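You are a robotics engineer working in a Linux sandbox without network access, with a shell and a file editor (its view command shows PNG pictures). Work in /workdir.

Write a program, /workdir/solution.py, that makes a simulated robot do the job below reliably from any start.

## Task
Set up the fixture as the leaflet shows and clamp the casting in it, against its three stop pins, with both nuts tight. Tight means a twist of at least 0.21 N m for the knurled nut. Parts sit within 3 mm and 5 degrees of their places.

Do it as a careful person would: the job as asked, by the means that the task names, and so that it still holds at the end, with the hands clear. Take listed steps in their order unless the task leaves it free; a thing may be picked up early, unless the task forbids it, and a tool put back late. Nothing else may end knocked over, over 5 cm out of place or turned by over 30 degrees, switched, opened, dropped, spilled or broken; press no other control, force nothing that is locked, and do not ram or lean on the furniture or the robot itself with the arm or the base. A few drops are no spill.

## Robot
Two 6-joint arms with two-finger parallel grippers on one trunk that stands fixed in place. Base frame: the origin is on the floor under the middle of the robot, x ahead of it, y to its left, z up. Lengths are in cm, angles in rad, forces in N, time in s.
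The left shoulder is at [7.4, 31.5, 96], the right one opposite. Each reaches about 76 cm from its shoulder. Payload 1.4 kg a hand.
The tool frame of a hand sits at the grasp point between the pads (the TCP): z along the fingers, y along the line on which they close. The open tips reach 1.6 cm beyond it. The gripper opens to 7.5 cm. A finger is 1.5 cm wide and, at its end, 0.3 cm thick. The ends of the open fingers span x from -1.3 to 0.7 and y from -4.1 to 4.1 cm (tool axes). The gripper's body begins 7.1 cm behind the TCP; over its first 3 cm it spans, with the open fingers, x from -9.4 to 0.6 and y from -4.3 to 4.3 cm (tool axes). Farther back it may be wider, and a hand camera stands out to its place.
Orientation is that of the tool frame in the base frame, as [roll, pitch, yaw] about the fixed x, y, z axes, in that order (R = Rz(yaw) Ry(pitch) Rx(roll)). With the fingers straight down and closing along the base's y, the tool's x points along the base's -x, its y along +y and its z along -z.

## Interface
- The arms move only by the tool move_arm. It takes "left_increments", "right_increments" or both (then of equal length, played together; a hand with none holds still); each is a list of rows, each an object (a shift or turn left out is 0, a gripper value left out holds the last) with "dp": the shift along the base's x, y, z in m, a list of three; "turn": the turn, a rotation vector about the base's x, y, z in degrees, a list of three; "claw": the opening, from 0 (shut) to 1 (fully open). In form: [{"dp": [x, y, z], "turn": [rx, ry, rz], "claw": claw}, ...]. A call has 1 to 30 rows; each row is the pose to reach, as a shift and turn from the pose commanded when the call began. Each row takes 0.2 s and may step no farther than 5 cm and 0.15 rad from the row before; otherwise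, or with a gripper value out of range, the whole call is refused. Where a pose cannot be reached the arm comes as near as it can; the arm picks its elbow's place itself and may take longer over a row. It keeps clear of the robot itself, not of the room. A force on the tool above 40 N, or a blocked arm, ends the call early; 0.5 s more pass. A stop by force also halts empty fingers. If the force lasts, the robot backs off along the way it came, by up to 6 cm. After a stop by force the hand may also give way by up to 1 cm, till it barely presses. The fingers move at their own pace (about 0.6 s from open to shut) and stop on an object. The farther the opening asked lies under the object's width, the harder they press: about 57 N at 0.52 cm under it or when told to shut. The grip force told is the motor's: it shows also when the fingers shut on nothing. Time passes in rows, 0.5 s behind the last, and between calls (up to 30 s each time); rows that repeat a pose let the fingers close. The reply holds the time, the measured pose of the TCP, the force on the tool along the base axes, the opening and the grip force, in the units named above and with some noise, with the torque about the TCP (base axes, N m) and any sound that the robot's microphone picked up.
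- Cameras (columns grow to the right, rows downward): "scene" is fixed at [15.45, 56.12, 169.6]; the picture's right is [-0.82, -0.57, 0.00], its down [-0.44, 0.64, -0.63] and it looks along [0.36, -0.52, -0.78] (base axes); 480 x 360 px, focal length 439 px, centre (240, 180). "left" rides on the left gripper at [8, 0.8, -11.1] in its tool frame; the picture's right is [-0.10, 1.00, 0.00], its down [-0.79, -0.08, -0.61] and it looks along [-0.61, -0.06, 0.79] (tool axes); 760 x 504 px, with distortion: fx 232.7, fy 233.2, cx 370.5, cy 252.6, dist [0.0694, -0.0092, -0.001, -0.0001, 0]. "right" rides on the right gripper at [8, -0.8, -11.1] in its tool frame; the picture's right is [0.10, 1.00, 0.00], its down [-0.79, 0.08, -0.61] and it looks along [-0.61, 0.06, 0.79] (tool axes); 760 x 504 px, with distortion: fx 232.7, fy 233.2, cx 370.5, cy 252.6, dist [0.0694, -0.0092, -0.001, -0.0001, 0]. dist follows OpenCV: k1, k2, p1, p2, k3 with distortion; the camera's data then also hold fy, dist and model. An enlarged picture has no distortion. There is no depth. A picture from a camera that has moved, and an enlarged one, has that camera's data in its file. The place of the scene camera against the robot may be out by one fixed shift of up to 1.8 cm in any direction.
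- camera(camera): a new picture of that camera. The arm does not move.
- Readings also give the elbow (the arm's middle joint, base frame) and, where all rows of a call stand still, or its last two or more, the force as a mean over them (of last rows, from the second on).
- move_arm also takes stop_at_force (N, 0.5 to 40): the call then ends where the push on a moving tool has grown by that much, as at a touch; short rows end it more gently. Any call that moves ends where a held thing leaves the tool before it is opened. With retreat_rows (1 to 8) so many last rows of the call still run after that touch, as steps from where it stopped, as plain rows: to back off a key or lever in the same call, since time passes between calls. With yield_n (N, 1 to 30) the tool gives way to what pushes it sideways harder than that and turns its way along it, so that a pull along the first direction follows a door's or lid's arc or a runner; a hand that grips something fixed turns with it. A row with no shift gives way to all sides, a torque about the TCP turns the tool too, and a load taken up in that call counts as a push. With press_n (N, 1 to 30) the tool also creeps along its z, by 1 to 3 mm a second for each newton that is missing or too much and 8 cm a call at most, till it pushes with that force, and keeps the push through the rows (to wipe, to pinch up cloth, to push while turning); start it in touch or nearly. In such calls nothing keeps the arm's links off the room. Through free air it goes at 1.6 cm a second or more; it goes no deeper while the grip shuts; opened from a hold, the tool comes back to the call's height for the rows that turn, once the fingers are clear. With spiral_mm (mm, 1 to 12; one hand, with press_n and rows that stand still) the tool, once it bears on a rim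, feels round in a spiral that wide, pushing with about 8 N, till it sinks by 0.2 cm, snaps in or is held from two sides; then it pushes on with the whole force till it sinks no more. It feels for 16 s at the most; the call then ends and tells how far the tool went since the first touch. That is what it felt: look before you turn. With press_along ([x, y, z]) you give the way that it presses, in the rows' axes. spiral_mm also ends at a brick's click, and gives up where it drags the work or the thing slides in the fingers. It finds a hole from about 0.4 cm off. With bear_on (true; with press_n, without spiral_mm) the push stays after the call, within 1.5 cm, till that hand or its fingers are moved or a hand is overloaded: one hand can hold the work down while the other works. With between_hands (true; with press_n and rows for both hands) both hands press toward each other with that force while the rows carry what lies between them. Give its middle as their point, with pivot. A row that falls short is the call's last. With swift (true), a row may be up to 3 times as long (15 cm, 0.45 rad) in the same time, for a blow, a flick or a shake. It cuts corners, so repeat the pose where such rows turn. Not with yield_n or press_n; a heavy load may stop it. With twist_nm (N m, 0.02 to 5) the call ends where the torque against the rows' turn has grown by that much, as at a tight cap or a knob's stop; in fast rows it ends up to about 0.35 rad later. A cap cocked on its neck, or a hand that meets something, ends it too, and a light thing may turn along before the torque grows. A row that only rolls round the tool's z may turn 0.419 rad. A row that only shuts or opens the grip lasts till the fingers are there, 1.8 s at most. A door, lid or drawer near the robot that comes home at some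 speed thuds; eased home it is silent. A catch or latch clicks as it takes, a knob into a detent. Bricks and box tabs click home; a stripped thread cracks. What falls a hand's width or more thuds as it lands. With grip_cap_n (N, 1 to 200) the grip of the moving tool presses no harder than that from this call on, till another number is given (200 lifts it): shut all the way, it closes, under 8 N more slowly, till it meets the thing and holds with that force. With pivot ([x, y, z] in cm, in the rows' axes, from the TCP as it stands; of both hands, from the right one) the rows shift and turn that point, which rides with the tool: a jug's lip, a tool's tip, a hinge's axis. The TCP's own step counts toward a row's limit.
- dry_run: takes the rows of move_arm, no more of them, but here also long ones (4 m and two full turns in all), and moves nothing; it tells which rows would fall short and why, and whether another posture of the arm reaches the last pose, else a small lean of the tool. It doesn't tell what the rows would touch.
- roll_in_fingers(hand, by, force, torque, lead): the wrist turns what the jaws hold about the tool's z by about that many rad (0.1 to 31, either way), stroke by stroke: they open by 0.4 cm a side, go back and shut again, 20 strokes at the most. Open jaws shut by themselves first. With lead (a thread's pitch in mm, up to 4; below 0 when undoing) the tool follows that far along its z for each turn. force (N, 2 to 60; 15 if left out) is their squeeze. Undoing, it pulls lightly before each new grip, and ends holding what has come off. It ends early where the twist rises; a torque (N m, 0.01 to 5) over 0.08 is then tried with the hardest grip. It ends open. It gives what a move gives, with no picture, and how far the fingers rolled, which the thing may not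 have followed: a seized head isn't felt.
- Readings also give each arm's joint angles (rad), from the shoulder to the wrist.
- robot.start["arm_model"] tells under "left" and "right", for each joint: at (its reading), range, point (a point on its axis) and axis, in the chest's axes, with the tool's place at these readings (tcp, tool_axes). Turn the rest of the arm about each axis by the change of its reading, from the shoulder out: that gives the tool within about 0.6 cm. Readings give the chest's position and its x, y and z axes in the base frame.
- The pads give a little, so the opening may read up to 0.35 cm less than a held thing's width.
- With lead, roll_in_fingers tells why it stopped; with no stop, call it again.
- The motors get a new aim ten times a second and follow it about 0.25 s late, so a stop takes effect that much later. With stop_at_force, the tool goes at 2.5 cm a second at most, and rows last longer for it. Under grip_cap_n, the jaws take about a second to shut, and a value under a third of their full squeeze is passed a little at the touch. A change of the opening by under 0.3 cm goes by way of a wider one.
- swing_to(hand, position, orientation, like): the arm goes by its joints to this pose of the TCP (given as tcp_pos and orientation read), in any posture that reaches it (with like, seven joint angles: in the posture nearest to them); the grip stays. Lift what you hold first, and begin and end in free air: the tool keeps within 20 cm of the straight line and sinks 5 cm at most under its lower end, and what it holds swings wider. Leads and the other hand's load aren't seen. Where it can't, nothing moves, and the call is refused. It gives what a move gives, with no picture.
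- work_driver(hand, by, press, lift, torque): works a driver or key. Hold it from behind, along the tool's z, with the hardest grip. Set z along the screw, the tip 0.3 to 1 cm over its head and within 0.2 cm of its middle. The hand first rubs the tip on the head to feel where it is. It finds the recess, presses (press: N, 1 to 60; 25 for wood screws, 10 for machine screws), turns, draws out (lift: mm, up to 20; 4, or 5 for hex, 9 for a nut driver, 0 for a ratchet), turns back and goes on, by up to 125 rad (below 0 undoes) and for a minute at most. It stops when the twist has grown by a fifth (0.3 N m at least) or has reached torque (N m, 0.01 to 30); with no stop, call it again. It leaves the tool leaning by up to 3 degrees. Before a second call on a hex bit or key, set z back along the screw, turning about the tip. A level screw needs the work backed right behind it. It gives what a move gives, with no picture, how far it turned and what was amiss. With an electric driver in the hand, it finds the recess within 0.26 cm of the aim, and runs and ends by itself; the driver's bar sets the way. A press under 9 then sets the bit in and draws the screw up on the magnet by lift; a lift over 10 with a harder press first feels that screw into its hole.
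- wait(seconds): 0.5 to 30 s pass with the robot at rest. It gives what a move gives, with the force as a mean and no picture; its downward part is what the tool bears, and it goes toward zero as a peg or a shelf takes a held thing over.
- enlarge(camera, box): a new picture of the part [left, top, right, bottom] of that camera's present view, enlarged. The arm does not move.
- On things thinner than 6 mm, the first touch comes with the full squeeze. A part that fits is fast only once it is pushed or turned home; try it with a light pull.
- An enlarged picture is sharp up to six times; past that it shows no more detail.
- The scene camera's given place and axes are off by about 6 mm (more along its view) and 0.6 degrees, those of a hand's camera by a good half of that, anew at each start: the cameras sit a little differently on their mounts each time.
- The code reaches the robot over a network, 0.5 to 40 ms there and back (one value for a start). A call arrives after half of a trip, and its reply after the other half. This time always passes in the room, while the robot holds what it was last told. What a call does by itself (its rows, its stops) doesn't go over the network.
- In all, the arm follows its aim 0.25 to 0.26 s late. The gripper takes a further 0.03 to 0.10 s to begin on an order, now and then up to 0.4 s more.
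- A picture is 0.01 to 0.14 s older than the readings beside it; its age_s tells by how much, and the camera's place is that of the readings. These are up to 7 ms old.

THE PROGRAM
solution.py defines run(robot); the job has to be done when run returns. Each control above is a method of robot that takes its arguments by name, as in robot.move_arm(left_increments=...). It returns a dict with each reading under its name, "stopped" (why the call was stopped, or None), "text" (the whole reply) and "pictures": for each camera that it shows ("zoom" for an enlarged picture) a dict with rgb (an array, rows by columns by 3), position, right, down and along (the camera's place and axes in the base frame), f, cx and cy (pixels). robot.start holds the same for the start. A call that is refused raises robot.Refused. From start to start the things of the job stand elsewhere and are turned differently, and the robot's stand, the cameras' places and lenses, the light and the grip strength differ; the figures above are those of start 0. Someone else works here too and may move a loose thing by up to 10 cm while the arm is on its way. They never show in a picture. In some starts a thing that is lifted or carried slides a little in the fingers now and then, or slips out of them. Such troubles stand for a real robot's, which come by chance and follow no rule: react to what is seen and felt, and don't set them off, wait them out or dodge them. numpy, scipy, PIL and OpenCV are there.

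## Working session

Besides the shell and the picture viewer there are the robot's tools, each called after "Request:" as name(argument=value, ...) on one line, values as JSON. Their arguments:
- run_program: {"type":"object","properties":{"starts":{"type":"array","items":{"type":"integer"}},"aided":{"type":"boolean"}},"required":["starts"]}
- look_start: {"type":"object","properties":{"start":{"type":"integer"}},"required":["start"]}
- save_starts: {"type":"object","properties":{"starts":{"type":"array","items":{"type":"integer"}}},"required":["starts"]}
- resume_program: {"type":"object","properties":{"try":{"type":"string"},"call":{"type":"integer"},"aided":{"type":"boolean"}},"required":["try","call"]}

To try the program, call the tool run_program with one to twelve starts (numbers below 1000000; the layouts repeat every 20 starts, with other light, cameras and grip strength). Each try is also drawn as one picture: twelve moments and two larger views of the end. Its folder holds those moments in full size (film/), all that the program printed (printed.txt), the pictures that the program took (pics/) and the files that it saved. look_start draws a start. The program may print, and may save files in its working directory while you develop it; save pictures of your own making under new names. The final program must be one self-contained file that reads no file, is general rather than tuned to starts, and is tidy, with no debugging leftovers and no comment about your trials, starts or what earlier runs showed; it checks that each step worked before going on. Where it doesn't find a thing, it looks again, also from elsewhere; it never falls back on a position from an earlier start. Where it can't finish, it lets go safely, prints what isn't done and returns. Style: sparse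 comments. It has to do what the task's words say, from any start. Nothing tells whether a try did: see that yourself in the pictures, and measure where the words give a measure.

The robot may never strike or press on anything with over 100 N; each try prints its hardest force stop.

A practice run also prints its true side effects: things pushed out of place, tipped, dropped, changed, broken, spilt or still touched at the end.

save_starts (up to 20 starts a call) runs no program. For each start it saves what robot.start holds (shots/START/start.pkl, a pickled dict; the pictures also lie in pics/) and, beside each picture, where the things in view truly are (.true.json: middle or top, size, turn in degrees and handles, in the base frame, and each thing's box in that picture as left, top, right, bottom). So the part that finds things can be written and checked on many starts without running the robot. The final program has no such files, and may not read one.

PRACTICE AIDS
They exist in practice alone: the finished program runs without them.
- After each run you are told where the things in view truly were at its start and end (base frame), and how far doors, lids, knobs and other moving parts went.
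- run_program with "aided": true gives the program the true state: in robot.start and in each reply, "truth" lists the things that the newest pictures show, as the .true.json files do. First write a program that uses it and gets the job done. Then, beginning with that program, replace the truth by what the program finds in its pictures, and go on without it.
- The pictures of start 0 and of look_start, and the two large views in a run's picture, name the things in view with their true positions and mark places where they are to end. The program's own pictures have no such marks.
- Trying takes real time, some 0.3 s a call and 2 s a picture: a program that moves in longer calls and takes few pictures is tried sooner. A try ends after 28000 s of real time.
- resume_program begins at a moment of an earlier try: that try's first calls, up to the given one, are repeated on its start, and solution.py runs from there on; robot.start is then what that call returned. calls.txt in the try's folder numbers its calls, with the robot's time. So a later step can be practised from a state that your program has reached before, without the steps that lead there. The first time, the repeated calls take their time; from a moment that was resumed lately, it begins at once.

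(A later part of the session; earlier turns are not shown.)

```bash
cd /workdir; cat -n src/e_arm.py
```

```text
     1	# ---------------------------------------------------------------- the arms
     2	
     3	JOINTS = [0, 1, 3, 4, 5, 6]
     4	STIFFNESS = vec(80, 80, 80, 20, 10, 10) * 100
     5	FRICTION = np.radians([0.28, 0.8, 0.45, 0.42, 0.38, 0.32])
     6	SCATTER = np.radians([0.08, 0.16, 0.35, 0.26, 0.11, 0.07])
     7	BACKLASH = np.radians([0.155, 0, 0, 0, 0, 0])
     8	ELBOW_BENT = 0.72  # a straighter arm sways in a way that the readings do not show
     9	
    10	
    11	class Chain:
    12	    """An arm's six joints, from the robot's own model."""
    13	
    14	    def __init__(self, model, chest):
    15	        self.home = np.array(model['at'])[JOINTS]
    16	        self.stops = np.array(model['range'])[JOINTS].T + vec(0.025, -0.025)[:, None]
    17	        self.low, self.high = self.stops + vec(0.045, -0.045)[:, None]
    18	        self.low[2] = ELBOW_BENT
    19	        self.points = chest(np.array(model['point'])[JOINTS])
    20	        self.axes = unit(np.array(model['axis'])[JOINTS]) @ chest.R.T
    21	        self.tool = chest * Pose(model['tcp'], frame(*model['tool_axes']))
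    22	
    23	    def forward(self, angles):
    24	        """The tool's pose and its Jacobian."""
    25	        link, axes, points = Pose(), np.zeros((6, 3)), np.zeros((6, 3))
    26	        for k, turn in enumerate(self.axes * (angles - self.home)[:, None]):
    27	            axes[k], points[k] = link.R @ self.axes[k], link(self.points[k])
    28	            matrix = rot(turn)
    29	            link = link * Pose(self.points[k] - matrix @ self.points[k], matrix)
    30	        pose = link * self.tool
    31	        return pose, np.vstack([np.cross(axes, pose.p - points).T, axes.T])
    32	
    33	    def solve(self, goal, angles, offsets):
    34	        """The joint angles nearest to a pose, and what they miss it by. The place counts most.
    35	
    36	        The joints lie off their motors by the offsets, and so do their stops.
    37	        """
    38	        weights = vec(1, 1, 1, 6, 6, 6)
    39	        low = np.maximum(self.low, self.stops[0] + offsets + 0.01)
    40	        high = np.minimum(self.high, self.stops[1] + offsets - 0.01)
    41	        for _ in range(40):
    42	            pose, jacobian = self.forward(angles)
    43	            miss, jacobian = pose.to(goal) * weights, jacobian * weights[:, None]
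    44	            free = np.ones(6)
    45	            for _ in range(2):
    46	                used = jacobian * free
    47	                step = np.linalg.solve(used.T @ used + 0.3 * np.eye(6), used.T @ miss)
    48	                free *= ~((angles <= low) & (step < 0) | (angles >= high) & (step > 0))
    49	                if free.all():
    50	                    break
    51	            if np.abs(step).max() < 2e-5:
    52	                break
    53	            angles = np.clip(angles + step / max(1, np.abs(step).max() / 0.3), low, high)
    54	        return angles, norm(miss)
    55	
    56	
    57	class Friction:
    58	    """How far each joint's aim has to lead it before it moves: a middle and a half width."""
    59	
    60	    def __init__(self):
    61	        self.state = np.c_[np.zeros(6), FRICTION]
    62	        self.spread = np.diag([0.3, 0.3]) ** 2 * FRICTION[:, None, None] ** 2
    63	
    64	    def lead(self, way):
    65	        return self.state[:, 0] + way * self.state[:, 1]
    66	
    67	    def learn(self, way, lead, travel):
    68	        drift = np.diag([0.03 ** 2 + 0.15 ** 2 * travel, 0.02 ** 2 + 0.08 ** 2 * travel])
    69	        self.spread += drift * FRICTION[:, None, None] ** 2
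    70	        for k in np.flatnonzero(way):
    71	            row = vec(1, way[k])
    72	            gain = self.spread[k] @ row / (row @ self.spread[k] @ row + (1.2 * SCATTER[k]) ** 2)
    73	            self.state[k] += gain * np.clip(lead[k] - row @ self.state[k], -3 * SCATTER[k], 3 * SCATTER[k])
    74	            self.spread[k] -= np.outer(gain, row @ self.spread[k])
    75	        self.state[:, 1] = np.clip(self.state[:, 1], 0.5 * FRICTION, 2.5 * FRICTION)
    76	
    77	
    78	class Arm:
    79	    """Moves an arm in the plate's frame. Pictures of the plate correct what the motors read."""
    80	
    81	    def __init__(self, robot, side, base):
    82	        start = robot.start
    83	        self.robot, self.side, self.base = robot, side, base
    84	        self.sign = 1 if side == 'left' else -1
    85	        self.chain = Chain(start['arm_model'][side], Pose(start['chest position'], frame(*start['chest axes'])))
    86	        self.reading = start
    87	        self.motors = self.read_motors()
    88	        self.aim, self.lag, self.adrift = self.motors.copy(), np.zeros(6), True
    89	        self.friction = Friction()
    90	        self.opening = OPENING
    91	        self.camera = Camera(robot, side)
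    92	        self.mount = self.read_pose().inverse() * self.camera.first_pose
    93	        self.casing = [box(vec(7.6, 0.8 * self.sign - 1.4, -13.6), vec(10.5, 0.8 * self.sign + 1.4, -10.7)),
    94	                       box(vec(0, 0.8 * self.sign - 0.7, -16), vec(9.5, 0.8 * self.sign + 0.7, -12))]
    95	        # Errors: six joint offsets, six sags, then the shift and turn of the base.
    96	        self.errors = np.zeros(12)
    97	        self.spread = np.diag(np.r_[np.radians([0.5, 0.7, 0.7, 2, 2, 2, 0.01, 0.8, 0.8, 1.5, 1.5, 1.5]),
    98	                                    1.5, 1.5, 1.5, np.radians([0.3, 0.3, 2])] ** 2)
    99	        self.held, self.in_hand, self.clasp, self.load = None, None, 0.0, 0.0
   100	        self.other = None
   101	
   102	    def read(self, name):
   103	        return np.array(self.reading[f'{self.side}_{name}'], float)
   104	
   105	    @property
   106	    def width(self):
   107	        return float(self.read('gripper_width'))
   108	
   109	    def read_pose(self):
   110	        return Pose(self.read('tcp_pos'), Rotation.from_euler('xyz', self.read('orientation')).as_matrix())
   111	
   112	    def read_motors(self):
   113	        """The joint angles, refined by the tool's place, which is told with more digits."""
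   114	        angles = self.read('joint angles')[JOINTS]
   115	        pose, jacobian = self.chain.forward(angles)
   116	        slopes = jacobian[:3]
   117	        return angles + slopes.T @ np.linalg.solve(slopes @ slopes.T + 400 * np.eye(3), self.read('tcp_pos') - pose.p)
   118	
   119	    def error_terms(self, angles):
   120	        return np.c_[np.eye(6), np.diag(self.chain.forward(angles)[1][2] / vec(50, 50, 50, 20, 20, 20))]
   121	
   122	    @property
   123	    def angles(self):
   124	        return self.motors + self.lag + self.error_terms(self.motors) @ self.errors
   125	
   126	    @property
   127	    def pose(self):
   128	        return self.base * self.chain.forward(self.angles)[0]
   129	
   130	    def jacobian(self, point, angles=None):
   131	        """How the joints shift and turn a point of the tool's frame."""
   132	        pose, jacobian = self.chain.forward(self.angles if angles is None else angles)
   133	        shift, turn = self.base.R @ jacobian[:3], self.base.R @ jacobian[3:]
   134	        return np.vstack([shift + np.cross(turn.T, self.base.R @ pose.R @ point).T, turn])
   135	
   136	    def hand(self, pose=None, opening=None):
   137	        opening = self.width if opening is None else opening
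   138	        return Body(hand_solids(round(opening, 1)) + self.casing, pose or self.pose)
   139	
   140	    def solve(self, goal, start=None):
   141	        angles = self.angles
   142	        return self.chain.solve(self.base.inverse() * goal, angles if start is None else start, angles - self.motors)
   143	
   144	    def facing(self, point):
   145	        """The heading from the shoulder to a point."""
   146	        return bearing(point - self.base(self.chain.points[0]))
   147	
   148	    # -- pictures
   149	
   150	    def look(self, point=None, half_width=None):
   151	        return self.camera.view(self.pose * self.mount, point, half_width)
   152	
   153	    def doubt(self, camera):
   154	        """How the errors move the camera, and the spread of its pose."""
   155	        lever = np.cross(np.eye(3), camera.p - self.base.p).T
   156	        slopes = np.c_[self.jacobian(self.mount.p) @ self.error_terms(self.motors),
   157	                       np.block([[np.eye(3), lever], [np.zeros((3, 3)), np.eye(3)]])]
   158	        return slopes, slopes @ self.spread @ slopes.T + np.diag([0.005] * 3 + [0.0003] * 3) ** 2
   159	
   160	    def correct(self, camera, change, remaining):
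   161	        """Takes in a measured change to the camera's pose, with the spread that remains."""
   162	        slopes, spread = self.doubt(camera)
   163	        gain = self.spread @ slopes.T @ np.linalg.inv(spread)
   164	        self.spread -= gain @ (spread - remaining) @ gain.T
   165	        update = gain @ change
   166	        self.errors += update[:12]
   167	        self.base = self.base.moved(update[12:15], update[15:])
   168	
   169	    def unsettle(self, degrees):
   170	        self.spread[:6, :6] += np.diag(np.radians(degrees * vec(0.4, 0.4, 0.4, 1, 1, 1)) ** 2)
   171	
   172	    # -- motion
   173	
   174	    def call(self, control, **arguments):
   175	        """Works a control. Both arms take the readings, as an arm at rest creeps."""
   176	        reading = getattr(self.robot, control)(**arguments)
   177	        self.take_reading(reading)
   178	        self.other.take_reading(reading)
   179	
   180	    def take_reading(self, reading):
   181	        self.reading = reading
   182	        moved = self.read_motors() - self.motors
   183	        self.motors = self.motors + moved
   184	        self.lag = np.clip(self.lag - moved, -BACKLASH, BACKLASH)
   185	        self.unsettle(0.03 + 0.6 * np.sqrt(norm(moved)) * min(1, 10 * norm(moved)))
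   186	
   187	    def anchor(self):
   188	        """Commands the present pose outright, so that later increments start from a known pose."""
   189	        aim = self.motors + self.friction.lead(0) + self.bearing_lead(self.angles, None)
   190	        pose = self.chain.forward(aim)[0]
   191	        try:
   192	            self.call('swing_to', hand=self.side, position=list(pose.p), like=list(np.insert(aim, 2, 0)),
   193	                      orientation=list(Rotation.from_matrix(pose.R).as_euler('xyz')))
   194	            self.aim, self.adrift = aim, False
   195	        except self.robot.Refused:
   196	            pass
   197	
   198	    def play(self, aims, **options):
   199	        start = self.chain.forward(self.aim)[0]
   200	        changes = [start.to(self.chain.forward(aim)[0]) for aim in aims]
   201	        rows = [{'dp': list(change[:3] / 100), 'turn': list(np.degrees(change[3:])),
   202	                 'claw': float(np.clip(self.opening / OPENING, 0, 1))} for change in changes]
   203	        self.call('move_arm', **{f'{self.side}_increments': rows}, **options)
   204	        ended = self.reading['stopped'] or 'out of reach' in self.reading['text']
   205	        self.aim = self.motors + self.friction.lead(0) if ended else aims[-1]
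   206	        self.adrift |= bool(ended)
   207	        if self.held and self.width < self.clasp - 0.6:
   208	            self.clasp = self.width
   209	            raise Lost(f'the {self.held.kind.name} has slipped in the fingers')
   210	        return not ended
   211	
   212	    def send(self, aims, opening=None, **options):
   213	        """Plays a list of joint aims. Tells whether it got through them without a stop."""
   214	        if opening is not None:
   215	            self.opening, aims = opening, [self.aim] + aims
   216	        aims, balked = self.spaced(aims), False
   217	        while aims:
   218	            if self.play(aims[:30], **options):
   219	                aims = aims[30:]
   220	            elif self.reading['stopped'] or balked:
   221	                return False
   222	            else:
   223	                self.anchor()
   224	                nearest = np.linalg.norm(np.array(aims[:30]) - self.aim, axis=1).argmin()
   225	                aims, balked = self.spaced(aims[nearest:]), True
   226	        return True
   227	
   228	    def bearing_lead(self, angles, push):
   229	        """The lead that carries the load and makes a push: a point of the tool's frame and its wrench."""
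   230	        torque = np.zeros(6)
   231	        if self.load:
   232	            torque += self.jacobian(self.in_hand(self.held.kind.balance), angles)[2] * self.load
   233	        if push:
   234	            torque += self.jacobian(push[0], angles).T @ np.pad(push[1], (0, 6 - len(push[1])))
   235	        return torque / STIFFNESS
   236	
   237	    def drive(self, path, touching=False, push=None, opening=None, **options):
   238	        """Leads the joints along a path of angles, with friction and backlash taken up ahead."""
   239	        before, start, lag, way, aims = self.angles, self.motors, self.lag, np.zeros(6), []
   240	        offset = self.error_terms(self.motors) @ self.errors
   241	        for angles in path:
   242	            way = np.clip(way + (angles - before) / (0.6 * SCATTER), -1, 1)
   243	            lag = np.where(np.abs(way) == 1, -way * BACKLASH, lag)
   244	            offset = self.error_terms(angles - offset) @ self.errors
   245	            before, bearing_lead = angles, self.bearing_lead(angles, push)
   246	            aims.append(np.clip(angles - offset - lag + self.friction.lead(way) + bearing_lead, *self.chain.stops))
   247	        if not self.send(aims + aims[-1:], opening, **options):
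   248	            return False
   249	        if not touching and not push:
   250	            moved, short = np.abs(self.motors - start) > 0.5 * SCATTER, np.abs(path[-1] - self.angles) > SCATTER
   251	            slid = (np.abs(way) == 1) & (moved | short)
   252	            self.friction.learn(way * slid, self.aim - self.motors - bearing_lead, norm(self.motors - start))
   253	        return True
   254	
   255	    def relax(self, opening=None):
   256	        """Takes all push off the tool where it stands."""
   257	        self.drive([self.angles], touching=True, opening=opening)
   258	
   259	    def wiggle(self, push, degrees):
   260	        """Rocks the wrist round in a small circle while pushing."""
   261	        middle = self.motors + self.friction.lead(vec(0, 1, 0, 0, 0, 0)) + self.bearing_lead(self.angles, push)
   262	        size = self.friction.state[:, 1] + np.radians(degrees) * vec(0, 0, 0, 1, 1.6, 0)
   263	        self.send([middle + size * vec(0, 0, 0, np.cos(angle), np.sin(angle), 0)
   264	                   for angle in np.arange(7) * np.pi / 3] + [middle])
   265	
   266	    def spaced(self, aims):
   267	        """The aims, with more between them where a step is too long for a row."""
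   268	        done, pending = [self.aim], list(aims)
   269	        while pending:
   270	            step = self.chain.forward(done[-1])[0].to(self.chain.forward(pending[0])[0])
   271	            if norm(step[:3]) > 4.5 or norm(step[3:]) > 0.147:
   272	                pending.insert(0, (done[-1] + pending[0]) / 2)
   273	            else:
   274	                done.append(pending.pop(0))
   275	        return done[1:]
   276	
   277	    def line(self, goal, step=1.5, start=None):
   278	        """Joint angles along a straight line."""
   279	        path = [self.angles if start is None else start]
   280	        first = self.base * self.chain.forward(path[0])[0]
   281	        change = first.to(goal)
   282	        count = 1 + int(max(norm(change[:3]) / step, norm(change[3:]) / 0.1))
   283	        for share in np.arange(1, count + 1) / count:
   284	            path.append(self.solve(first.moved(share * change[:3], share * change[3:]), path[-1])[0])
   285	        return path[1:]
   286	
   287	    def go(self, goal, step=1.5, **options):
   288	        return self.drive(self.line(goal, step), **options)
   289	
   290	    def easy_posture(self, point):
   291	        """Joint angles at a point with the wrist far from its limits, to start a solution from."""
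   292	        return self.solve(pinching(point, self.facing(point), 35))[0]
   293	
   294	    def route(self, goal, height):
   295	        """Joint angles that lead up to a height, across and down to a goal."""
   296	        here, above = self.pose, goal.moved(Z * max(height - goal.p[2], 0))
   297	        path = self.line(here.moved(Z * max(height - here.p[2], 0)), 2.5)
   298	        over = self.solve(above, self.easy_posture(above.p))[0]
   299	        count = 2 + int(max(np.abs(over - path[-1]) * vec(16, 16, 12, 10, 10, 10)))
   300	        for angles in np.linspace(path[-1], over, count)[1:]:
   301	            pose = self.base * self.chain.forward(angles)[0]
   302	            dip = height - 1 - pose.p[2]
   303	            path.append(self.solve(pose.moved(dip * Z), angles)[0] if dip > 0 else angles)
   304	        return path + self.line(goal, 2.0, over)
   305	
   306	    def travel(self, goal, height, opening=None):
   307	        for _ in range(3):
   308	            if self.adrift:
   309	                if self.pose.p[2] < height:
   310	                    self.go(self.pose.moved((height - self.pose.p[2]) * Z), touching=True)
   311	                self.anchor()
   312	            if self.drive(self.route(goal, height), opening=opening):
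   313	                return
   314	        raise Trouble(f'the {self.side} arm is blocked')
   315	
   316	    def follow(self, poses, **options):
   317	        path = [self.angles]
   318	        for pose in poses:
   319	            path.append(self.solve(pose, path[-1])[0])
   320	        return self.drive(path[1:], **options)
   321	
   322	    def miss(self, goal, point):
   323	        here = self.pose
   324	        return np.r_[goal(point) - here(point), here.to(goal)[3:]]
   325	
   326	    def nudge(self, goal, point, tolerance):
   327	        """One fine step toward a pose, by the joints that make it most surely.
   328	
   329	        The tolerance holds for the shift of a point of the tool's frame and for the turn.
   330	        """
   331	        miss, jacobian = self.miss(goal, point) / tolerance, self.jacobian(point) / tolerance[:, None]
   332	        leverage = np.linalg.norm(jacobian, axis=0)
   333	        options = []
   334	        for free in itertools.product((0, 1), repeat=6):
   335	            used = jacobian * free
   336	            step = np.linalg.solve(used.T @ used + np.diag((0.1 * leverage) ** 2), used.T @ miss)
   337	            doubt = np.hypot(0.6 * SCATTER + 0.3 * BACKLASH, 0.1 * step) * free
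   338	            options.append((norm(used @ step - miss) ** 2 + norm(leverage * doubt) ** 2, free, step))
   339	        _, free, step = min(options)
   340	        return any(free) and self.drive([self.angles + step])
   341	
   342	    def settle(self, goal, point, tolerance):
   343	        """Takes fine steps toward a pose till it is reached or the hand is blocked."""
   344	        stalls = 0
   345	        for slack in np.geomspace(1, 2, 14):
   346	            miss = self.miss(goal, point)
   347	            share = np.abs(miss / tolerance / slack)
   348	            if norm(share[:2]) < 1.2 and share[2:].max() < 1.5 or stalls > 1 or not self.nudge(goal, point, tolerance):
   349	                break
   350	            stalls += norm(self.miss(goal, point)[:3]) > max(0.35, norm(miss[:3]) - 0.05) and norm(miss[:3]) > 0.35
   351	
   352	    def grip(self, opening, **options):
   353	        self.send([self.aim], opening, **options)
   354	        return self.width
```

```bash
cd /workdir; cat -n src/g_hands.py
```

```text
     1	# ---------------------------------------------------------------- picking and placing
     2	
     3	CARRY = 13.0
     4	FINE = np.r_[0.055, 0.055, 0.12, np.radians([1.3, 1.3, 1.3])]
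     5	ROUGH = np.r_[0.1, 0.1, 0.07, np.radians([1.2, 1.2, 1.5])]
     6	SEARCH = [(0, 0), (0, 0), (0, 0), (0.17, 0), (-0.17, 0), (0, 0.17), (0, -0.17), (0, 0), (0.3, 0), (-0.3, 0)]
     7	
     8	
     9	class Stance:
    10	    """How the hand stands at a thing: the fingers' heading and tilt, and how wide they open."""
    11	
    12	    def __init__(self, heading, tilt, opening, merit):
    13	        self.heading, self.tilt, self.opening, self.merit = heading, tilt, opening, merit
    14	
    15	
    16	class Handler(Cell):
    17	    def obstacles(self, point, *but):
    18	        """Points on what stands round a point, and on the rims of the plate and the tray if it lies below them."""
    19	        rims = [trace(block.solids[0].outline, 0, 0.5)[0] for block in self.blocks if point[2] < -0.3]
    20	        wires = [body.wires() for body in self.bodies(*but) if norm(body.pose.p - point) < 24]
    21	        return np.vstack(rims + wires + [point - 50 * Z])
    22	
    23	    def stance(self, arm, thing, pose, headings, obstacles, tilt):
    24	        """The stance at a thing's pose that leaves the most reach, room and sight."""
    25	        kind, options = thing.kind, []
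    26	        point = pose(Z * kind.grip)
    27	        angles = arm.easy_posture(point)
    28	        for heading in headings:
    29	            tool = gripping(kind, pose, heading, tilt)
    30	            low, miss = arm.solve(tool, angles)
    31	            if miss < 0.05:
    32	                high, miss = arm.solve(tool.moved(4 * Z), low)
    33	                low[2] = min(low[2], high[2])
    34	            merit = -5 * miss - 0.003 * abs(wrap(heading - arm.facing(point))) - 2 * max(0, 0.85 - low[2])
    35	            if miss > 0.2:
    36	                options.append(Stance(heading, tilt, kind.width + 1.2, merit - 1))
    37	                continue
    38	            eye = (tool.moved(1.5 * Z) * arm.mount).p
    39	            near = pose(np.c_[circle(0, 0, 0.6, 6), np.zeros(6)])
    40	            merit -= 0.5 * max([body.hides(near, eye, 0).mean() for body in self.bodies(thing)
    41	                                if body.distance(pose.p) > 0.6], default=0)
    42	            room = {spare: min(arm.hand(tool, min(kind.width + spare, OPENING)).distance(obstacles).min(), 0.8)
    43	                    for spare in (0, 1.2, 2.0)}
    44	            spare = 2.0 if room[2.0] > 0.6 else 1.2
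    45	            options.append(Stance(heading, tilt, min(kind.width + spare, OPENING), merit + min(room[0], room[spare])))
    46	        return max(options, key=lambda stance: stance.merit)
    47	
    48	    def plan(self, arm, thing, seat, flip=0):
    49	        """The stances at a thing and at its seat. They share their tilt."""
    50	        ends, plans = [], []
    51	        for pose in (thing.pose, seat):
    52	            headings = arm.facing(pose.p) + np.arange(-45, 46, 15) if thing.kind.round else [wrap(pose.yaw + flip)]
    53	            ends.append((pose, headings, self.obstacles(pose.p, thing)))
    54	        for tilt in range(8, 45, 3):
    55	            plans.append([self.stance(arm, thing, *end, tilt) for end in ends])
    56	            if min(stance.merit for stance in plans[-1]) > 0.68:
    57	                break
    58	        return max(plans, key=lambda plan: min(stance.merit for stance in plan) - 0.003 * plan[0].tilt)
    59	
    60	    def hidden(self, arm, thing, tool):
    61	        """How much of a thing would be screened from the camera, with the tool at a pose."""
    62	        return share_hidden(thing.pose(thing.kind.head), (tool * arm.mount).p, self.bodies(thing) + self.walls)
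    63	
    64	    def take(self, arm, thing, tool, opening, hold, up=Z, press=0.0):
    65	        """Takes up a loose thing with the tool at a pose, which follows the thing as it is seen better."""
    66	        kind, first = thing.kind, thing.pose
    67	        top = ((first(kind.skin) - tool(PINCH)) @ up).max()
    68	
    69	        def grasp(lift):
    70	            turned = tool.turned_about(first(hold.point), Z * first.to(thing.pose)[5])
    71	            return turned.moved(thing.pose(hold.point) - first(hold.point) + lift * up)
    72	
    73	        self.park(arm.other)
    74	        lifts = [top + lift for lift, most in ((2.5, 0.4), (5, 0.4), (7.5, 0.4), (10, 0.6))
    75	                 if self.hidden(arm, thing, grasp(top + lift)) < most]
    76	        arm.travel(grasp(min(lifts, default=top + 2.5)), CARRY, opening)
    77	        if not lifts:
    78	            self.locate_from_afar(arm)
    79	        elif not self.find_again(arm, thing, 1.8):
    80	            return False
    81	        over = grasp(top + 0.7)
    82	        arm.drive(arm.line(over) + arm.line(grasp(0.6), 0.8, arm.solve(over)[0]))
    83	        if self.hidden(arm, thing, arm.pose) < 0.4 and not self.find_again(arm, thing, 0.4):
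    84	            return False
    85	        arm.settle(grasp(0), PINCH, ROUGH)
    86	        if press:
    87	            arm.go(grasp(0), push=(PINCH, -press * Z))
    88	        in_hand = arm.pose.inverse() * thing.pose
    89	        if abs(arm.grip(0) - hold.width + 0.15) > 0.5:
    90	            arm.grip(opening)
    91	            return False
    92	        in_hand = in_hand.turned_about(in_hand(hold.point), kind.straightening(in_hand.R, hold.lengthwise))
    93	        in_hand = in_hand.moved(-Y * in_hand(hold.point)[1])
    94	        self.loose.remove(thing)
    95	        arm.held, arm.in_hand, arm.clasp, arm.load = thing, in_hand, arm.width, kind.weight
    96	        arm.go(arm.pose.moved(2.5 * Z), 0.7, touching=True)
    97	        return True
    98	
    99	    def pick(self, arm, thing, stance):
   100	        tool = gripping(thing.kind, thing.pose, stance.heading, stance.tilt)
   101	        return self.take(arm, thing, tool, stance.opening, thing.kind.holds[0], upward(thing.pose))
   102	
   103	    def carrying(self, arm, seat, stance):
   104	        """The tool's pose that has the held thing at a seat."""
   105	        if not arm.held.kind.round:
   106	            return seat * arm.in_hand.inverse()
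   107	        axes = attitude(stance.heading, stance.tilt)
   108	        axes = rot(turn_onto(axes @ arm.in_hand.R[:, 2], Z)) @ axes
   109	        return Pose(seat.p - axes @ arm.in_hand.p, axes)
   110	
   111	    def watch(self, arm, margin=3.5, search=False):
   112	        """Measures the plate and the held thing in one picture."""
   113	        thing = arm.held
   114	        thing.pose = arm.pose * arm.in_hand
   115	        view = arm.look(thing.middle - 0.5 * Z, thing.kind.frame + margin)
   116	        seen = self.locate(arm, view)
   117	        return self.fit_held(arm, view, search) and seen
   118	
   119	    def bring(self, arm, seat, stance, lift):
   120	        """Carries the held thing to a height over a seat, and checks how it sits in the fingers."""
   121	        for higher in (0, 2, 4):
   122	            arm.travel(self.carrying(arm, seat.moved((lift + higher) * Z), stance), CARRY)
   123	            if self.watch(arm, 9, search=True):
   124	                return
   125	        raise Trouble(f'the {arm.held.kind.name} is not seen in the fingers')
   126	
   127	    def line_up(self, arm, pose, stance):
   128	        """Brings the held thing to a pose, by eye."""
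   129	        for _ in range(4):
   130	            seen = self.watch(arm)
   131	            goal, tip = self.carrying(arm, pose, stance), arm.in_hand(Z * arm.held.kind.low)
   132	            near = norm(arm.miss(goal, tip)[:3]) < 0.3
   133	            arm.settle(goal, tip, FINE)
   134	            if seen and near:
   135	                return
   136	
   137	    def lift_of(self, arm, seat):
   138	        return (arm.pose * arm.in_hand).p[2] - seat.p[2]
   139	
   140	    def sink(self, arm, seat, stance, entry):
   141	        """Presses the held thing toward its seat for as long as it goes. Gives the height that is left."""
   142	        lift = self.lift_of(arm, seat)
   143	        for _ in range(4):
   144	            if lift < 0.2:
   145	                break
   146	            push = arm.in_hand(Z * arm.held.kind.low), -(1.5 + arm.load) * Z
   147	            goal = seat.moved((0.1 if lift < entry - 0.5 else lift - 0.15) * Z)
   148	            arm.go(self.carrying(arm, goal, stance), 0.6, push=push)
   149	            if self.lift_of(arm, seat) > max(lift - 0.4, 0.2):
   150	                arm.wiggle(push, 0.7)
   151	            before, lift = lift, self.lift_of(arm, seat)
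   152	            if lift > before - 0.15:
   153	                break
   154	        return lift
   155	
   156	    def enter(self, arm, seat, stance, entry):
   157	        """Gets the held thing into its hole or onto its stud, which it meets at the entry's height over the seat."""
   158	        self.bring(arm, seat, stance, entry + 2.2)
   159	        bias = np.zeros(3)
   160	        for offset in SEARCH:
   161	            aim = seat.moved(bias + yawed(stance.heading) @ vec(*offset, 0))
   162	            arm.go(self.carrying(arm, aim.moved((entry + 0.45) * Z), stance), 0.6, touching=True)
   163	            self.line_up(arm, aim.moved((entry + 0.3) * Z), stance)
   164	            arm.go(self.carrying(arm, aim.moved((entry - 0.2) * Z), stance), 0.3, touching=True)
   165	            self.sink(arm, aim, stance, entry)
   166	            arm.relax()
   167	            seen, lift = self.watch(arm), self.lift_of(arm, seat)
   168	            if lift < min(entry - 0.45, 0.8):
   169	                return
   170	            if seen and lift > entry - 0.45:
   171	                # It stands on the rim, so its height is known, and with that its distance from the camera.
   172	                ray = unit((arm.pose * arm.in_hand)(Z * arm.held.kind.low) - (arm.pose * arm.mount).p)
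   173	                bias = ray / min(ray[2], -0.5) * np.clip(lift - entry + 0.05, -0.15, 0.15)
   174	        raise Trouble(f'the {arm.held.kind.name} does not go into its place')
   175	
   176	    def let_go(self, arm, opening):
   177	        """Opens the fingers and draws them up. A leaning hand draws its lower finger out from under the thing."""
   178	        thing, arm.load = arm.held, 0.0
   179	        arm.relax()
   180	        thing.pose, arm.held = arm.pose * arm.in_hand, None
   181	        arm.grip(opening)
   182	        up = Z - 1.2 * arm.pose.R[2, 1] * arm.pose.R[:, 1]
   183	        arm.go(arm.pose.moved(max(thing.heights.max() - arm.pose(PINCH)[2] + 1, 2.5) * up / up[2]), 0.8)
   184	        return thing
   185	
   186	    def inspect(self, arm, thing, lifts):
   187	        """Measures a placed thing, which may stand higher than thought. Gives its pose if it is seen."""
   188	        seat = thing.pose
   189	        view = arm.look(thing.middle, thing.kind.frame + 5)
   190	        self.locate(arm, view)
   191	        fits = [self.fit_thing(arm, view, Thing(thing.kind, seat.moved(lift * Z)), 0.1, 0.25, 0.02, thing)
   192	                for lift in lifts]
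   193	        best = max(fits, key=lambda fit: fit.support - 0.1 * abs(fit.pose.p[2] - seat.p[2]))
   194	        return best.pose if best.support > 0.5 else None
   195	
   196	    def release(self, arm, seat, stance, tolerance):
   197	        """Lets go of the held thing and makes sure, from other sides if need be, that it is in its seat."""
   198	        thing, seen = self.let_go(arm, stance.opening), None
   199	        thing.pose = seat
   200	        self.placed.append(thing)
   201	        for turn in (0, -20, 20):
   202	            if turn:
   203	                point = vec(*seat.p[:2], 9)
   204	                arm.travel(pinching(point, arm.facing(point) + turn, stance.tilt), 9)
   205	            seen = self.inspect(arm, thing, (0, 0.5, 1.0)) or seen
   206	            if seen and (np.abs(seat.to(seen)) < tolerance).all():
   207	                if thing.kind is CASTING:
   208	                    thing.pose = Pose((*seen.p[:2], seat.p[2]), yawed(seen.yaw))
   209	                if thing.kind in (PIN, POST, CASTING):
   210	                    self.landmarks.append(thing)
   211	                return
   212	        self.placed.remove(thing)
   213	        if seen:
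   214	            self.loose.insert(0, Thing(thing.kind, seen))
   215	        raise Trouble(f'the {thing.kind.name} does not sit in its place')
```

```bash
cd /workdir; cat -n src/i_job.py; cat dev/h.py
```

```text
     1	# ---------------------------------------------------------------- the job
     2	
     3	CASTING_SEAT = Pose(BOSS + vec(0.115, -0.125, PAD.high))
     4	HANDOVER = vec(-8, -18, BENCH)
     5	STRAP_HEIGHT = 2.97
     6	WASHER_HEIGHT = STRAP_HEIGHT + STRAP.high
     7	NUT_HEIGHT = WASHER_HEIGHT + WASHER.high
     8	NUT_CLEAR = NUT.width + 1.6
     9	PITCH = 0.125
    10	TIGHTENING, PROOF = 0.55, 0.35  # N m
    11	SEATED = np.r_[0.3, 0.3, 0.26, np.radians([3.5, 3.5, 3.5])]
    12	BUTTED = np.r_[0.17, 0.17, 0.26, np.radians([2, 2, 1.5])]
    13	
    14	
    15	class Job(Retriever):
    16	    def __init__(self, robot):
    17	        super().__init__(robot)
    18	        self.faults = Trouble, robot.Refused, ValueError, cv2.error
    19	
    20	    def prepare(self, arm):
    21	        self.park(arm.other)
    22	        self.find_plate(arm)
    23	        self.survey(arm)
    24	        if arm is self.left:
    25	            self.park(arm)
    26	            self.find_scene_camera()
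    27	
    28	    def set_part(self, kind, seat, entry):
    29	        stance = self.fetch(self.left, kind, seat)
    30	        self.enter(self.left, seat, stance, entry)
    31	        self.release(self.left, seat, stance, SEATED)
    32	
    33	    def set_casting(self):
    34	        """Lowers the casting clear of the pins, then slides it against them."""
    35	        arm, clear = self.right, CASTING_SEAT.moved(vec(-0.65, 0.7, 0))
    36	        stance = self.fetch(arm, CASTING, clear)
    37	        self.bring(arm, clear, stance, 7.0)
    38	        grip = arm.in_hand(Z * CASTING.grip)
    39	        for lift in (3.3, 0.6):
    40	            arm.go(self.carrying(arm, clear.moved(lift * Z), stance), 0.7)
    41	            self.watch(arm, 9, search=True)
    42	            arm.settle(self.carrying(arm, clear.moved(lift * Z), stance), grip, 2 * ROUGH)
    43	        arm.go(self.carrying(arm, clear, stance), 0.4, touching=True)
    44	        arm.load = 0.0
    45	        for number, push in enumerate((4, 8, 10, 12)):
    46	            force = vec(push, -push, -1, 0, 0, -5 - 2.5 * push)
    47	            arm.go(self.carrying(arm, CASTING_SEAT, stance), 0.3, push=(grip, force))
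    48	            self.watch(arm, 9)
    49	            if number and (np.abs(CASTING_SEAT.to(arm.held.pose)) < 0.7 * BUTTED).all():
    50	                break
    51	        self.release(arm, CASTING_SEAT, stance, BUTTED)
    52	
    53	    def set_strap(self, x, y):
    54	        """The right hand lays the strap on the bench, where the left one can take it the right way round."""
    55	        flip = 0 if x > 0 else 180
    56	        seat, stage = Pose((x, y, STRAP_HEIGHT), yawed(flip)), Pose(HANDOVER, yawed(115 if flip else -50))
    57	        for _ in range(5):
    58	            strap = self.next_of(self.right, STRAP)
    59	            first, last = self.plan(self.left, strap, seat, flip)
    60	            if strap.pose.lean > 12 or first.merit < 0:
    61	                stance = self.fetch(self.right, STRAP, stage)
    62	                self.loose.insert(0, self.put_down(self.right, stage.p, self.carrying(self.right, stage, stance).R))
    63	            elif self.pick(self.left, strap, first):
    64	                self.enter(self.left, seat, last, STUD_RIM - STRAP_HEIGHT)
    65	                self.release(self.left, seat, last, SEATED)
    66	                return
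    67	            else:
    68	                self.review(self.left, strap)
    69	        raise Trouble('no strap can be handed over')
    70	
    71	    def plan_strokes(self, arm, nut, stud):
    72	        """The tilt at which the hand swings widest about a stud, and the headings at the swing's ends."""
    73	        low, high = (stud + Z * (height + NUT.grip) for height in (NUT_HEIGHT, STUD_TOP))
    74	        obstacles, facing, plans = self.obstacles(stud, nut), arm.facing(stud), []
    75	        for tilt in range(11, 45, 3):
    76	            ends = []
    77	            for way in (1, -1):
    78	                angles, end = arm.easy_posture(high), facing
    79	                for heading in facing + way * np.arange(10, 71, 5):
    80	                    angles, miss = arm.solve(pinching(high, heading, tilt), angles)
    81	                    hand = arm.hand(pinching(low, heading, tilt), NUT_CLEAR)
    82	                    if miss > 0.05 or hand.distance(obstacles).min() < 0.5:
    83	                        break
    84	                    end = heading
    85	                ends.append(end)
    86	            plans.append((ends[0] - ends[1] - 0.1 * tilt, tilt, *ends))
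    87	        return max(plans)[1:]
    88	
    89	    def turn_nut(self, arm, nut, degrees, step, **options):
    90	        """Turns the hand clockwise about the nut, following the thread. Gives how far it went."""
    91	        start = arm.pose
    92	        arm.follow([start.turned_about(nut.pose.p, -np.radians(angle) * Z).moved(-angle / 360 * PITCH * Z)
    93	                    for angle in np.linspace(0, degrees, 2 + int(degrees / step))[1:]], touching=True, **options)
    94	        turned = np.degrees(arm.pose.to(start)[5])
    95	        nut.pose = nut.pose.moved(-min(turned / 360 * PITCH, nut.pose.p[2] - NUT_HEIGHT) * Z)
    96	        return turned
    97	
    98	    def start_nut(self, arm, stud):
    99	        """Stands a nut on the first thread of a stud."""
   100	        seat = Pose(stud + THREAD_START * Z)
   101	        self.enter(arm, seat, self.fetch(arm, NUT, seat), STUD_RIM - THREAD_START)
   102	        nut, arm.held = arm.held, None
   103	        nut.pose = seat
   104	        self.placed.append(nut)
   105	        return nut
   106	
   107	    def swing_back(self, arm, nut, heading, tilt):
   108	        """Opens the fingers and swings them round the nut to a heading."""
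   109	        now = bearing(-arm.pose.R[:, 0])
   110	        arm.follow([pinching(nut.pose(NUT.grip * Z), angle, tilt)
   111	                    for angle in np.linspace(now, heading, 2 + int(abs(heading - now) / 8))],
   112	                   opening=NUT_CLEAR, grip_cap_n=200)
   113	
   114	    def grip_nut(self, arm, nut, heading, tilt):
   115	        self.swing_back(arm, nut, heading, tilt)
   116	        arm.settle(pinching(nut.pose(NUT.grip * Z), heading, tilt), PINCH, 2 * ROUGH)
   117	        if arm.grip(0) < NUT.width - 0.9:
   118	            self.placed.remove(nut)
   119	            raise Lost('the knurled nut is not on its stud')
   120	
   121	    def measure_nut(self, arm, nut, tilt):
   122	        """Finds how high the nut stands over its washer. If it is not seen, it has to be felt."""
   123	        facing = arm.facing(nut.pose.p)
   124	        for turn in (-20, 5, 25):
   125	            self.swing_back(arm, nut, facing + turn, tilt)
   126	            seen = self.inspect(arm, nut, (0, -0.3, 0.3))
   127	            if seen:
   128	                nut.pose = Pose((*nut.pose.p[:2], seen.p[2]))
   129	                break
   130	        else:
   131	            self.grip_nut(arm, nut, facing, tilt)
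   132	        return nut.pose.p[2] - NUT_HEIGHT
   133	
   134	    def run_down(self, arm, nut, tilt, first, last):
   135	        """Spins the nut down in a light grip, in which it slips once it is home."""
   136	        travel, before, stops = (first - last) / 360 * PITCH, np.inf, 0
   137	        for _ in range(12):
   138	            gap = self.measure_nut(arm, nut, tilt)
   139	            if gap < 0.05 or before - 0.03 < gap < 0.15:
   140	                return
   141	            before = gap
   142	            for _ in range(min(int(gap / travel) + 1, 5)):
   143	                self.swing_back(arm, nut, first, tilt)
   144	                self.turn_nut(arm, nut, first - last, 8, opening=0, grip_cap_n=14, twist_nm=0.3, push=(PINCH, -Z))
   145	                stops = stops + 1 if arm.reading['stopped'] else 0
   146	                if stops > 1:
   147	                    return
   148	        raise Trouble('the knurled nut does not run down its stud')
   149	
   150	    def tighten(self, arm, nut, tilt):
   151	        """Turns the nut in a hard grip till it resists, and then tries whether it holds."""
   152	        heading, twist = arm.facing(nut.pose.p) + 25, TIGHTENING
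   153	        for _ in range(16):
   154	            self.grip_nut(arm, nut, heading, tilt)
   155	            turned = self.turn_nut(arm, nut, 45, 1.7, twist_nm=twist)
   156	            if turned < 5 and twist == PROOF:
   157	                return
   158	            twist = PROOF if arm.reading['stopped'] and twist == TIGHTENING else TIGHTENING
   159	        raise Trouble('the knurled nut does not get tight')
   160	
   161	    def set_nut(self, x, y):
   162	        arm, stud = self.left, vec(x, y, 0)
   163	        nut = next((thing for thing in self.placed if thing.kind is NUT and thing.pose.p[0] == x), None)
   164	        if nut:
   165	            arm.travel(pinching(nut.pose(4 * Z), arm.facing(stud), 40), CARRY, NUT_CLEAR)
   166	        else:
   167	            nut = self.start_nut(arm, stud)
   168	        tilt, first, last = self.plan_strokes(arm, nut, stud)
   169	        self.run_down(arm, nut, tilt, first, last)
   170	        self.tighten(arm, nut, tilt)
   171	        if self.measure_nut(arm, nut, tilt) > 0.25:
   172	            raise Trouble('the knurled nut is tight above its washer')
   173	        arm.grip(NUT_CLEAR)
   174	        arm.go(arm.pose.moved(3 * Z), 0.8)
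   175	
   176	    def steps(self):
   177	        """The leaflet's steps in their order: what each does, and its arguments."""
   178	        steps = [(f'finding the parts on the {arm.side}', self.prepare, arm) for arm in (self.right, self.left)]
   179	        for kind in (PAD, PIN, POST):
   180	            steps += [(f'{kind.name} {number}', self.set_part, kind, Pose((x, y, 0)), SPIGOT)
   181	                      for number, (x, y) in enumerate(HOLES[kind.name], 1)]
   182	        steps.append(('casting', self.set_casting))
   183	        studs = list(zip(('far', 'near'), STUDS))
   184	        steps += [(f'{side} strap', self.set_strap, *stud) for side, stud in studs]
   185	        steps += [(f'{side} washer', self.set_part, WASHER, Pose((*stud, WASHER_HEIGHT)), STUD_RIM - WASHER_HEIGHT)
   186	                  for side, stud in studs]
   187	        return steps + [(f'{side} knurled nut', self.set_nut, *stud) for side, stud in studs]
   188	
   189	    def withdraw(self):
   190	        for _ in range(3):
   191	            try:
   192	                self.free_hands()
   193	                return
   194	            except self.faults as trouble:
   195	                print(f'While freeing the hands: {trouble}.')
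   196	
   197	    def persist(self, name, step, *arguments):
   198	        """Tries a step till it has worked. A slip counts for less than other trouble."""
   199	        patience, self.memory = 6, None
   200	        while patience > 0:
   201	            try:
   202	                if self.scene_pose and not self.memory:
   203	                    self.memorise()
   204	                step(*arguments)
   205	                return True
   206	            except self.faults as trouble:
   207	                print(f'{name}: {trouble}.')
   208	                patience -= 1 if isinstance(trouble, Lost) else 2
   209	                self.withdraw()
   210	        return False
   211	
   212	
   213	def run(robot):
   214	    job = Job(robot)
   215	    steps = job.steps()
   216	    while steps and job.persist(*steps[0]):
   217	        steps.pop(0)
   218	    job.withdraw()
   219	    if steps:
   220	        print('Not done: ' + ', '.join(step[0] for step in steps) + '.')
   221	    else:
   222	        print('The casting is clamped against its stop pins, and both nuts are tight.')
import pickle,time,os,sys,traceback
np.set_printoptions(precision=2,suppress=True,linewidth=250,floatmode="fixed",sign=" ")
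D=vec(1,1,1,57.3,57.3,57.3)
class DBG: n=0;log=[];f=None;dir='.';draw=True;truth={};k=0
def dbg(*a):
    if DBG.f is None: DBG.f=open(DBG.dir+'/dbg.txt','w')
    print('%03d'%DBG.n,*[round(float(x),2) if isinstance(x,(float,np.floating)) else x for x in a],file=DBG.f,flush=True)
class Logged:
    def __init__(s,r): s.r=r;s.start=DBG.start=pickle.load(open(RESUME,'rb'))['start'] if RESUME else dict(r.start);s.Refused=getattr(r,'Refused',Exception)
    def __getattr__(s,name):
        def call(**k):
            r=getattr(s.r,name)(**k);DBG.n+=1
            DBG.log.append((name,k,{a:({c:{x:y for x,y in p.items() if x!='rgb'} for c,p in b.items()} if a=='pictures' else b) for a,b in r.items()}))
            if r.get('truth'): DBG.truth=r['truth']
            if r.get('stopped'): dbg('STOPPED',r['stopped'])
            t=r.get('text','')
            for w in ('reach','sound','heard','clear of','thud','click'):
                if w in t: dbg('TEXT',[l for l in t.split('\n') if w in l][0][:260]);break
            return r
        return call
def _draw(view,pts,tag,col=(255,0,255)):
    if not DBG.draw: return
    if getattr(view,'im',None) is None: view.im=view.rgb.copy();view.n=DBG.n
    for p in view.project(pts):
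        if np.abs(p).max()<5000: cv2.circle(view.im,(int(round(p[0]*8)),int(round(p[1]*8))),6,col,-1,cv2.LINE_AA,3)
    cv2.imwrite(DBG.dir+'/o_%03d.jpg'%view.n,view.im[...,::-1],[1,88])
_fe=fit_edges
def fit_edges(view,model,*a,**k):
    f=_fe(view,model,*a,**k);DBG.fit=f;DBG.model=model;return f
def _last(view,col):
    P,_,c,_=DBG.model(DBG.fit.values,None);p=view.pose;view.pose=c;_draw(view,P,'',col);view.pose=p
def hook(cls,name):
    def deco(g):
        f=getattr(cls,name,None)
        if f: setattr(cls,name,lambda *a,**k:g(f,*a,**k))
    return deco
@hook(Cell,'sight_plate')
def _(f,c,arm,view,*a,**k):
    r=f(c,arm,view,*a,**k);DBG.sup.append('%.2f/%d'%(r.support,r.count));return r
DBG.sup=[]
@hook(Cell,'locate')
def _(f,c,arm,view,*a,**k):
    DBG.sup=[];p=arm.pose;r=f(c,arm,view,*a,**k);dbg(' reg',arm.side[0],r,*DBG.sup,p.to(arm.pose)*D);_last(view,(0,255,0));return r
@hook(Cell,'calibrate')
def _(f,c,arm,view,*a,**k):
    p=arm.mount;r=f(c,arm,view,*a,**k);dbg(' cal',arm.side[0],r,DBG.fit.support,DBG.fit.count,p.to(arm.mount)*D);_last(view,(0,255,255));return r
def _say(x): return '%s %s lean%.0f yaw%.0f'%(x.kind.name,x.pose.p,x.pose.lean,x.pose.yaw)
@hook(Cell,'survey')
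def _(f,c,arm):
    t=time.time();f(c,arm);dbg(' survey',time.time()-t,'; '.join(_say(x) for x in c.loose))
    for x in c.loose: _draw(DBG.view,x.pose(x.edges(DBG.view.pose.p,.15)[0]),'')
@hook(Finder,'sightings')
def _(f,c,arm,view,kind,spot,*a):
    t=time.time();r=f(c,arm,view,kind,spot,*a);b=sorted(r,key=lambda e:-e[0])[:4]
    dbg(' sight',spot,time.time()-t,'; '.join('m%.2f %s'%(m,_say(x)) for m,x in b))
    for m,x in b[:1]: _draw(view,x.pose(x.edges(view.pose.p,.15)[0]),'')
    return r
@hook(Finder,'examine')
def _(f,c,arm,kind,spot):
    r=f(c,arm,kind,spot);dbg('EXAMINE',kind.name,spot,r,_say(c.loose[0]) if r else '');return r
@hook(Finder,'hunt')
def _(f,c,arm,kind):
    dbg('HUNT',kind.name);return f(c,arm,kind)
@hook(Retriever,'best_move')
def _(f,c,arm,thing):
    t=time.time();r=f(c,arm,thing);dbg('MOVE',arm.side,_say(thing),time.time()-t,_move(r));return r
def _att(R): return 'h%.0f t%.0f l%.0f'%(bearing(np.cross(R[:,1],Z)),np.degrees(np.arctan2(R[:,2]@unit(np.cross(R[:,1],Z)),-R[2,2])),np.degrees(np.arcsin(R[2,1])))
def _move(r):
    if not r: return None
    g,spot,axes=r;e=Pose((0,0,0),axes@g.in_hand.R)
    return 'grasp %.2f %s o%.1f at%.1f len%d -> %s %s => lean %.0f dir %.0f yaw %.0f'%(g.merit,_att(g.tool.R),g.opening,g.hold.point[2],g.hold.lengthwise,spot,_att(axes),e.lean,bearing(e.R[:,2]),e.yaw)
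_fb=fit_body
def fit_body(view,body,*a,**k):
    f=_fb(view,body,*a,**k);DBG.fits.append((f,DBG.model,f.support));return f
DBG.fits=[]
def _chosen(view,pose,col=(255,0,255)):
    s=' '.join('%.2f%s'%(x[2],'*' if x[0].pose is pose else '') for x in DBG.fits)
    for f,m,_ in DBG.fits:
        if f.pose is pose: DBG.fit,DBG.model=f,m;_last(view,col)
    return s
@hook(Cell,'find_again')
def _(f,c,arm,thing,*a,**k):
    DBG.fits=[];p=thing.pose;r=f(c,arm,thing,*a,**k);dbg(' again',thing.kind.name,r,_chosen(DBG.view,thing.pose),p.to(thing.pose)*D);return r
@hook(Cell,'fit_held')
def _(f,c,arm,view,*a,**k):
    DBG.fits=[];p=arm.in_hand;r=f(c,arm,view,*a,**k);dbg(' held',r,_chosen(view,arm.held.pose),p.to(arm.in_hand)*D,'at',arm.held.pose(Z*arm.held.kind.low),arm.held.pose.lean,arm.held.pose.yaw);return r
@hook(Handler,'inspect')
def _(f,c,arm,thing,*a,**k):
    DBG.fits=[];r=f(c,arm,thing,*a,**k);dbg('INSPECT',thing.kind.name,_chosen(DBG.view,r),r and thing.pose.to(r)*D);return r
@hook(Handler,'plan')
def _(f,c,arm,thing,seat,*a,**k):
    t=time.time();r=f(c,arm,thing,seat,*a,**k);dbg('PLAN',thing.kind.name,thing.pose.p,seat.p,*['h%.0f t%.0f o%.1f m%.2f'%(s.heading,s.tilt,s.opening,s.merit) for s in r],time.time()-t);return r
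@hook(Handler,'lift_of')
def _(f,c,arm,seat):
    r=f(c,arm,seat);dbg('  lift',r,((arm.pose*arm.in_hand)(Z*arm.held.kind.low)-seat.p)[:2]);return r
KINDS={k.name:k for k in (PAD,PIN,POST,WASHER,NUT,STRAP,CASTING)}
def _pack(v):
    if isinstance(v,Thing): return ('T',v.kind.name,v.pose.p,v.pose.R)
    if isinstance(v,Pose): return ('P',v.p,v.R)
    if isinstance(v,list): return [_pack(x) for x in v]
    return v
def _unpack(v):
    if isinstance(v,tuple) and v[0]=='T': return Thing(KINDS[v[1]],Pose(*v[2:]))
    if isinstance(v,tuple) and v[0]=='P': return Pose(*v[1:])
    if isinstance(v,list): return [_unpack(x) for x in v]
    return v
def checkpoint(c):
    st={'n':DBG.n,'start':DBG.start,'cell':{k:_pack(v) for k,v in vars(c).items() if k not in('robot','left','right','studs','bolts')}}
    for a in (c.left,c.right):
        st[a.side]={k:_pack(v) for k,v in vars(a).items() if k not in('robot','chain','friction','casing','lens')};st[a.side+'f']=vars(a.friction)
        st[a.side]['reading']={k:v for k,v in a.reading.items() if k!='pictures'}
    pickle.dump(st,open(DBG.dir+'/ck_%03d.pkl'%DBG.n,'wb'));dbg('CHECKPOINT')
RESUME=None
def resume(c):
    if not RESUME: return False
    st=pickle.load(open(RESUME,'rb'));DBG.n=st['n']
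    for k,v in st['cell'].items(): setattr(c,k,_unpack(v))
    for a in (c.left,c.right):
        for k,v in st[a.side].items(): setattr(a,k,_unpack(v))
        vars(a.friction).update(st[a.side+'f'])
    return True
@hook(Camera,'view')
def _(f,cam,*a,**k):
    DBG.view=f(cam,*a,**k);DBG.view.n0=DBG.n;DBG.poses[DBG.n]=DBG.view;_thin();return DBG.view
DBG.poses={}
def _thin():
    for n in list(DBG.poses)[-6:-5]:
        DBG.poses[n]=type('P',(),{'pose':DBG.poses[n].pose})
@hook(Cell,'find_scene_camera')
def _(f,c):
    f(c);dbg('SCENE',DBG.fit.support,DBG.fit.count,(c.left.base*c.scene.first_pose).to(c.scene_pose)*D);_last(DBG.view,(0,255,0))
@hook(Finder,'novelties')
def _(f,c,kind):
    t=time.time();r=f(c,kind);dbg('NOVEL',time.time()-t,[v.n0 for v in c.memory[0]],*r);return r
@hook(Arm,'nudge')
def _(f,arm,goal,pt,*a,**k):
    p=arm.pose;r=f(arm,goal,pt,*a,**k);dbg('  nudge',goal(pt)-p(pt),'->',goal(pt)-arm.pose(pt),(arm.pose.to(goal)*D)[3:].round(1));return r
@hook(Arm,'go')
def _(f,arm,goal,*a,**k):
    r=f(arm,goal,*a,**k);dbg('  go',arm.pose.to(goal)*D,'F',arm.read('wrist_force'));return r
@hook(Arm,'grip')
def _(f,arm,o,*a,**k):
    p=arm.pose;r=f(arm,o,*a,**k);dbg('  grip',o,r,arm.read('finger_force'),p.to(arm.pose)*D);return r
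_run=run
def run(robot):
    try: _run(Logged(robot))
    finally:
        pickle.dump((({k:v for k,v in DBG.start.items()}),DBG.log),open(DBG.dir+'/log.pkl','wb'))
        pickle.dump({n:(v.pose.p,v.pose.R) for n,v in DBG.poses.items()},open(DBG.dir+'/poses.pkl','wb'))
DBG.views={}
@hook(Arm,'look')
def _(f,arm,*a,**k):
    v=f(arm,*a,**k)
    if os.environ.get('KEEP'): DBG.views[DBG.n]=(v,arm)
    return v
@hook(Arm,'travel')
def _(f,arm,goal,*a,**k):
    r=f(arm,goal,*a,**k);dbg('  travel',arm.side[0],arm.pose.to(goal)*D,'elb',arm.motors[2],'fr',np.degrees(arm.friction.state[:,0]),np.degrees(arm.friction.state[:,1]));return r
@hook(Job,'turn_nut')
def _(f,c,arm,nut,*a,**k):
    r=f(c,arm,nut,*a,**k);dbg('  turn',k.get('twist_nm'),r,bool(arm.reading['stopped']),nut.pose.p[2],arm.read('wrist_force'),arm.reading['t']);return r
DBG.t0=time.time()
@hook(Job,'persist')
def _(f,c,name,*a):
    dbg('STEP',name,c.left.reading['t'],time.time()-DBG.t0);return f(c,name,*a)
@hook(Job,'withdraw')
def _(f,c):
    dbg('WITHDRAW',sys.exc_info()[1],c.left.reading['t'],time.time()-DBG.t0);return f(c)
@hook(Finder,'propped')
def _(f,c,arm,view,kind,spot,*a):
    t=time.time();r=f(c,arm,view,kind,spot,*a);b=sorted(r,key=lambda e:-e[0])[:3]
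    if b: dbg(' propped',spot,time.time()-t,'; '.join('m%.2f %s'%(m,_say(x)) for m,x in b))
    for m,x in b[:1]: _draw(view,x.pose(x.edges(view.pose.p,.15)[0]),'',(0,255,255))
    return r
```

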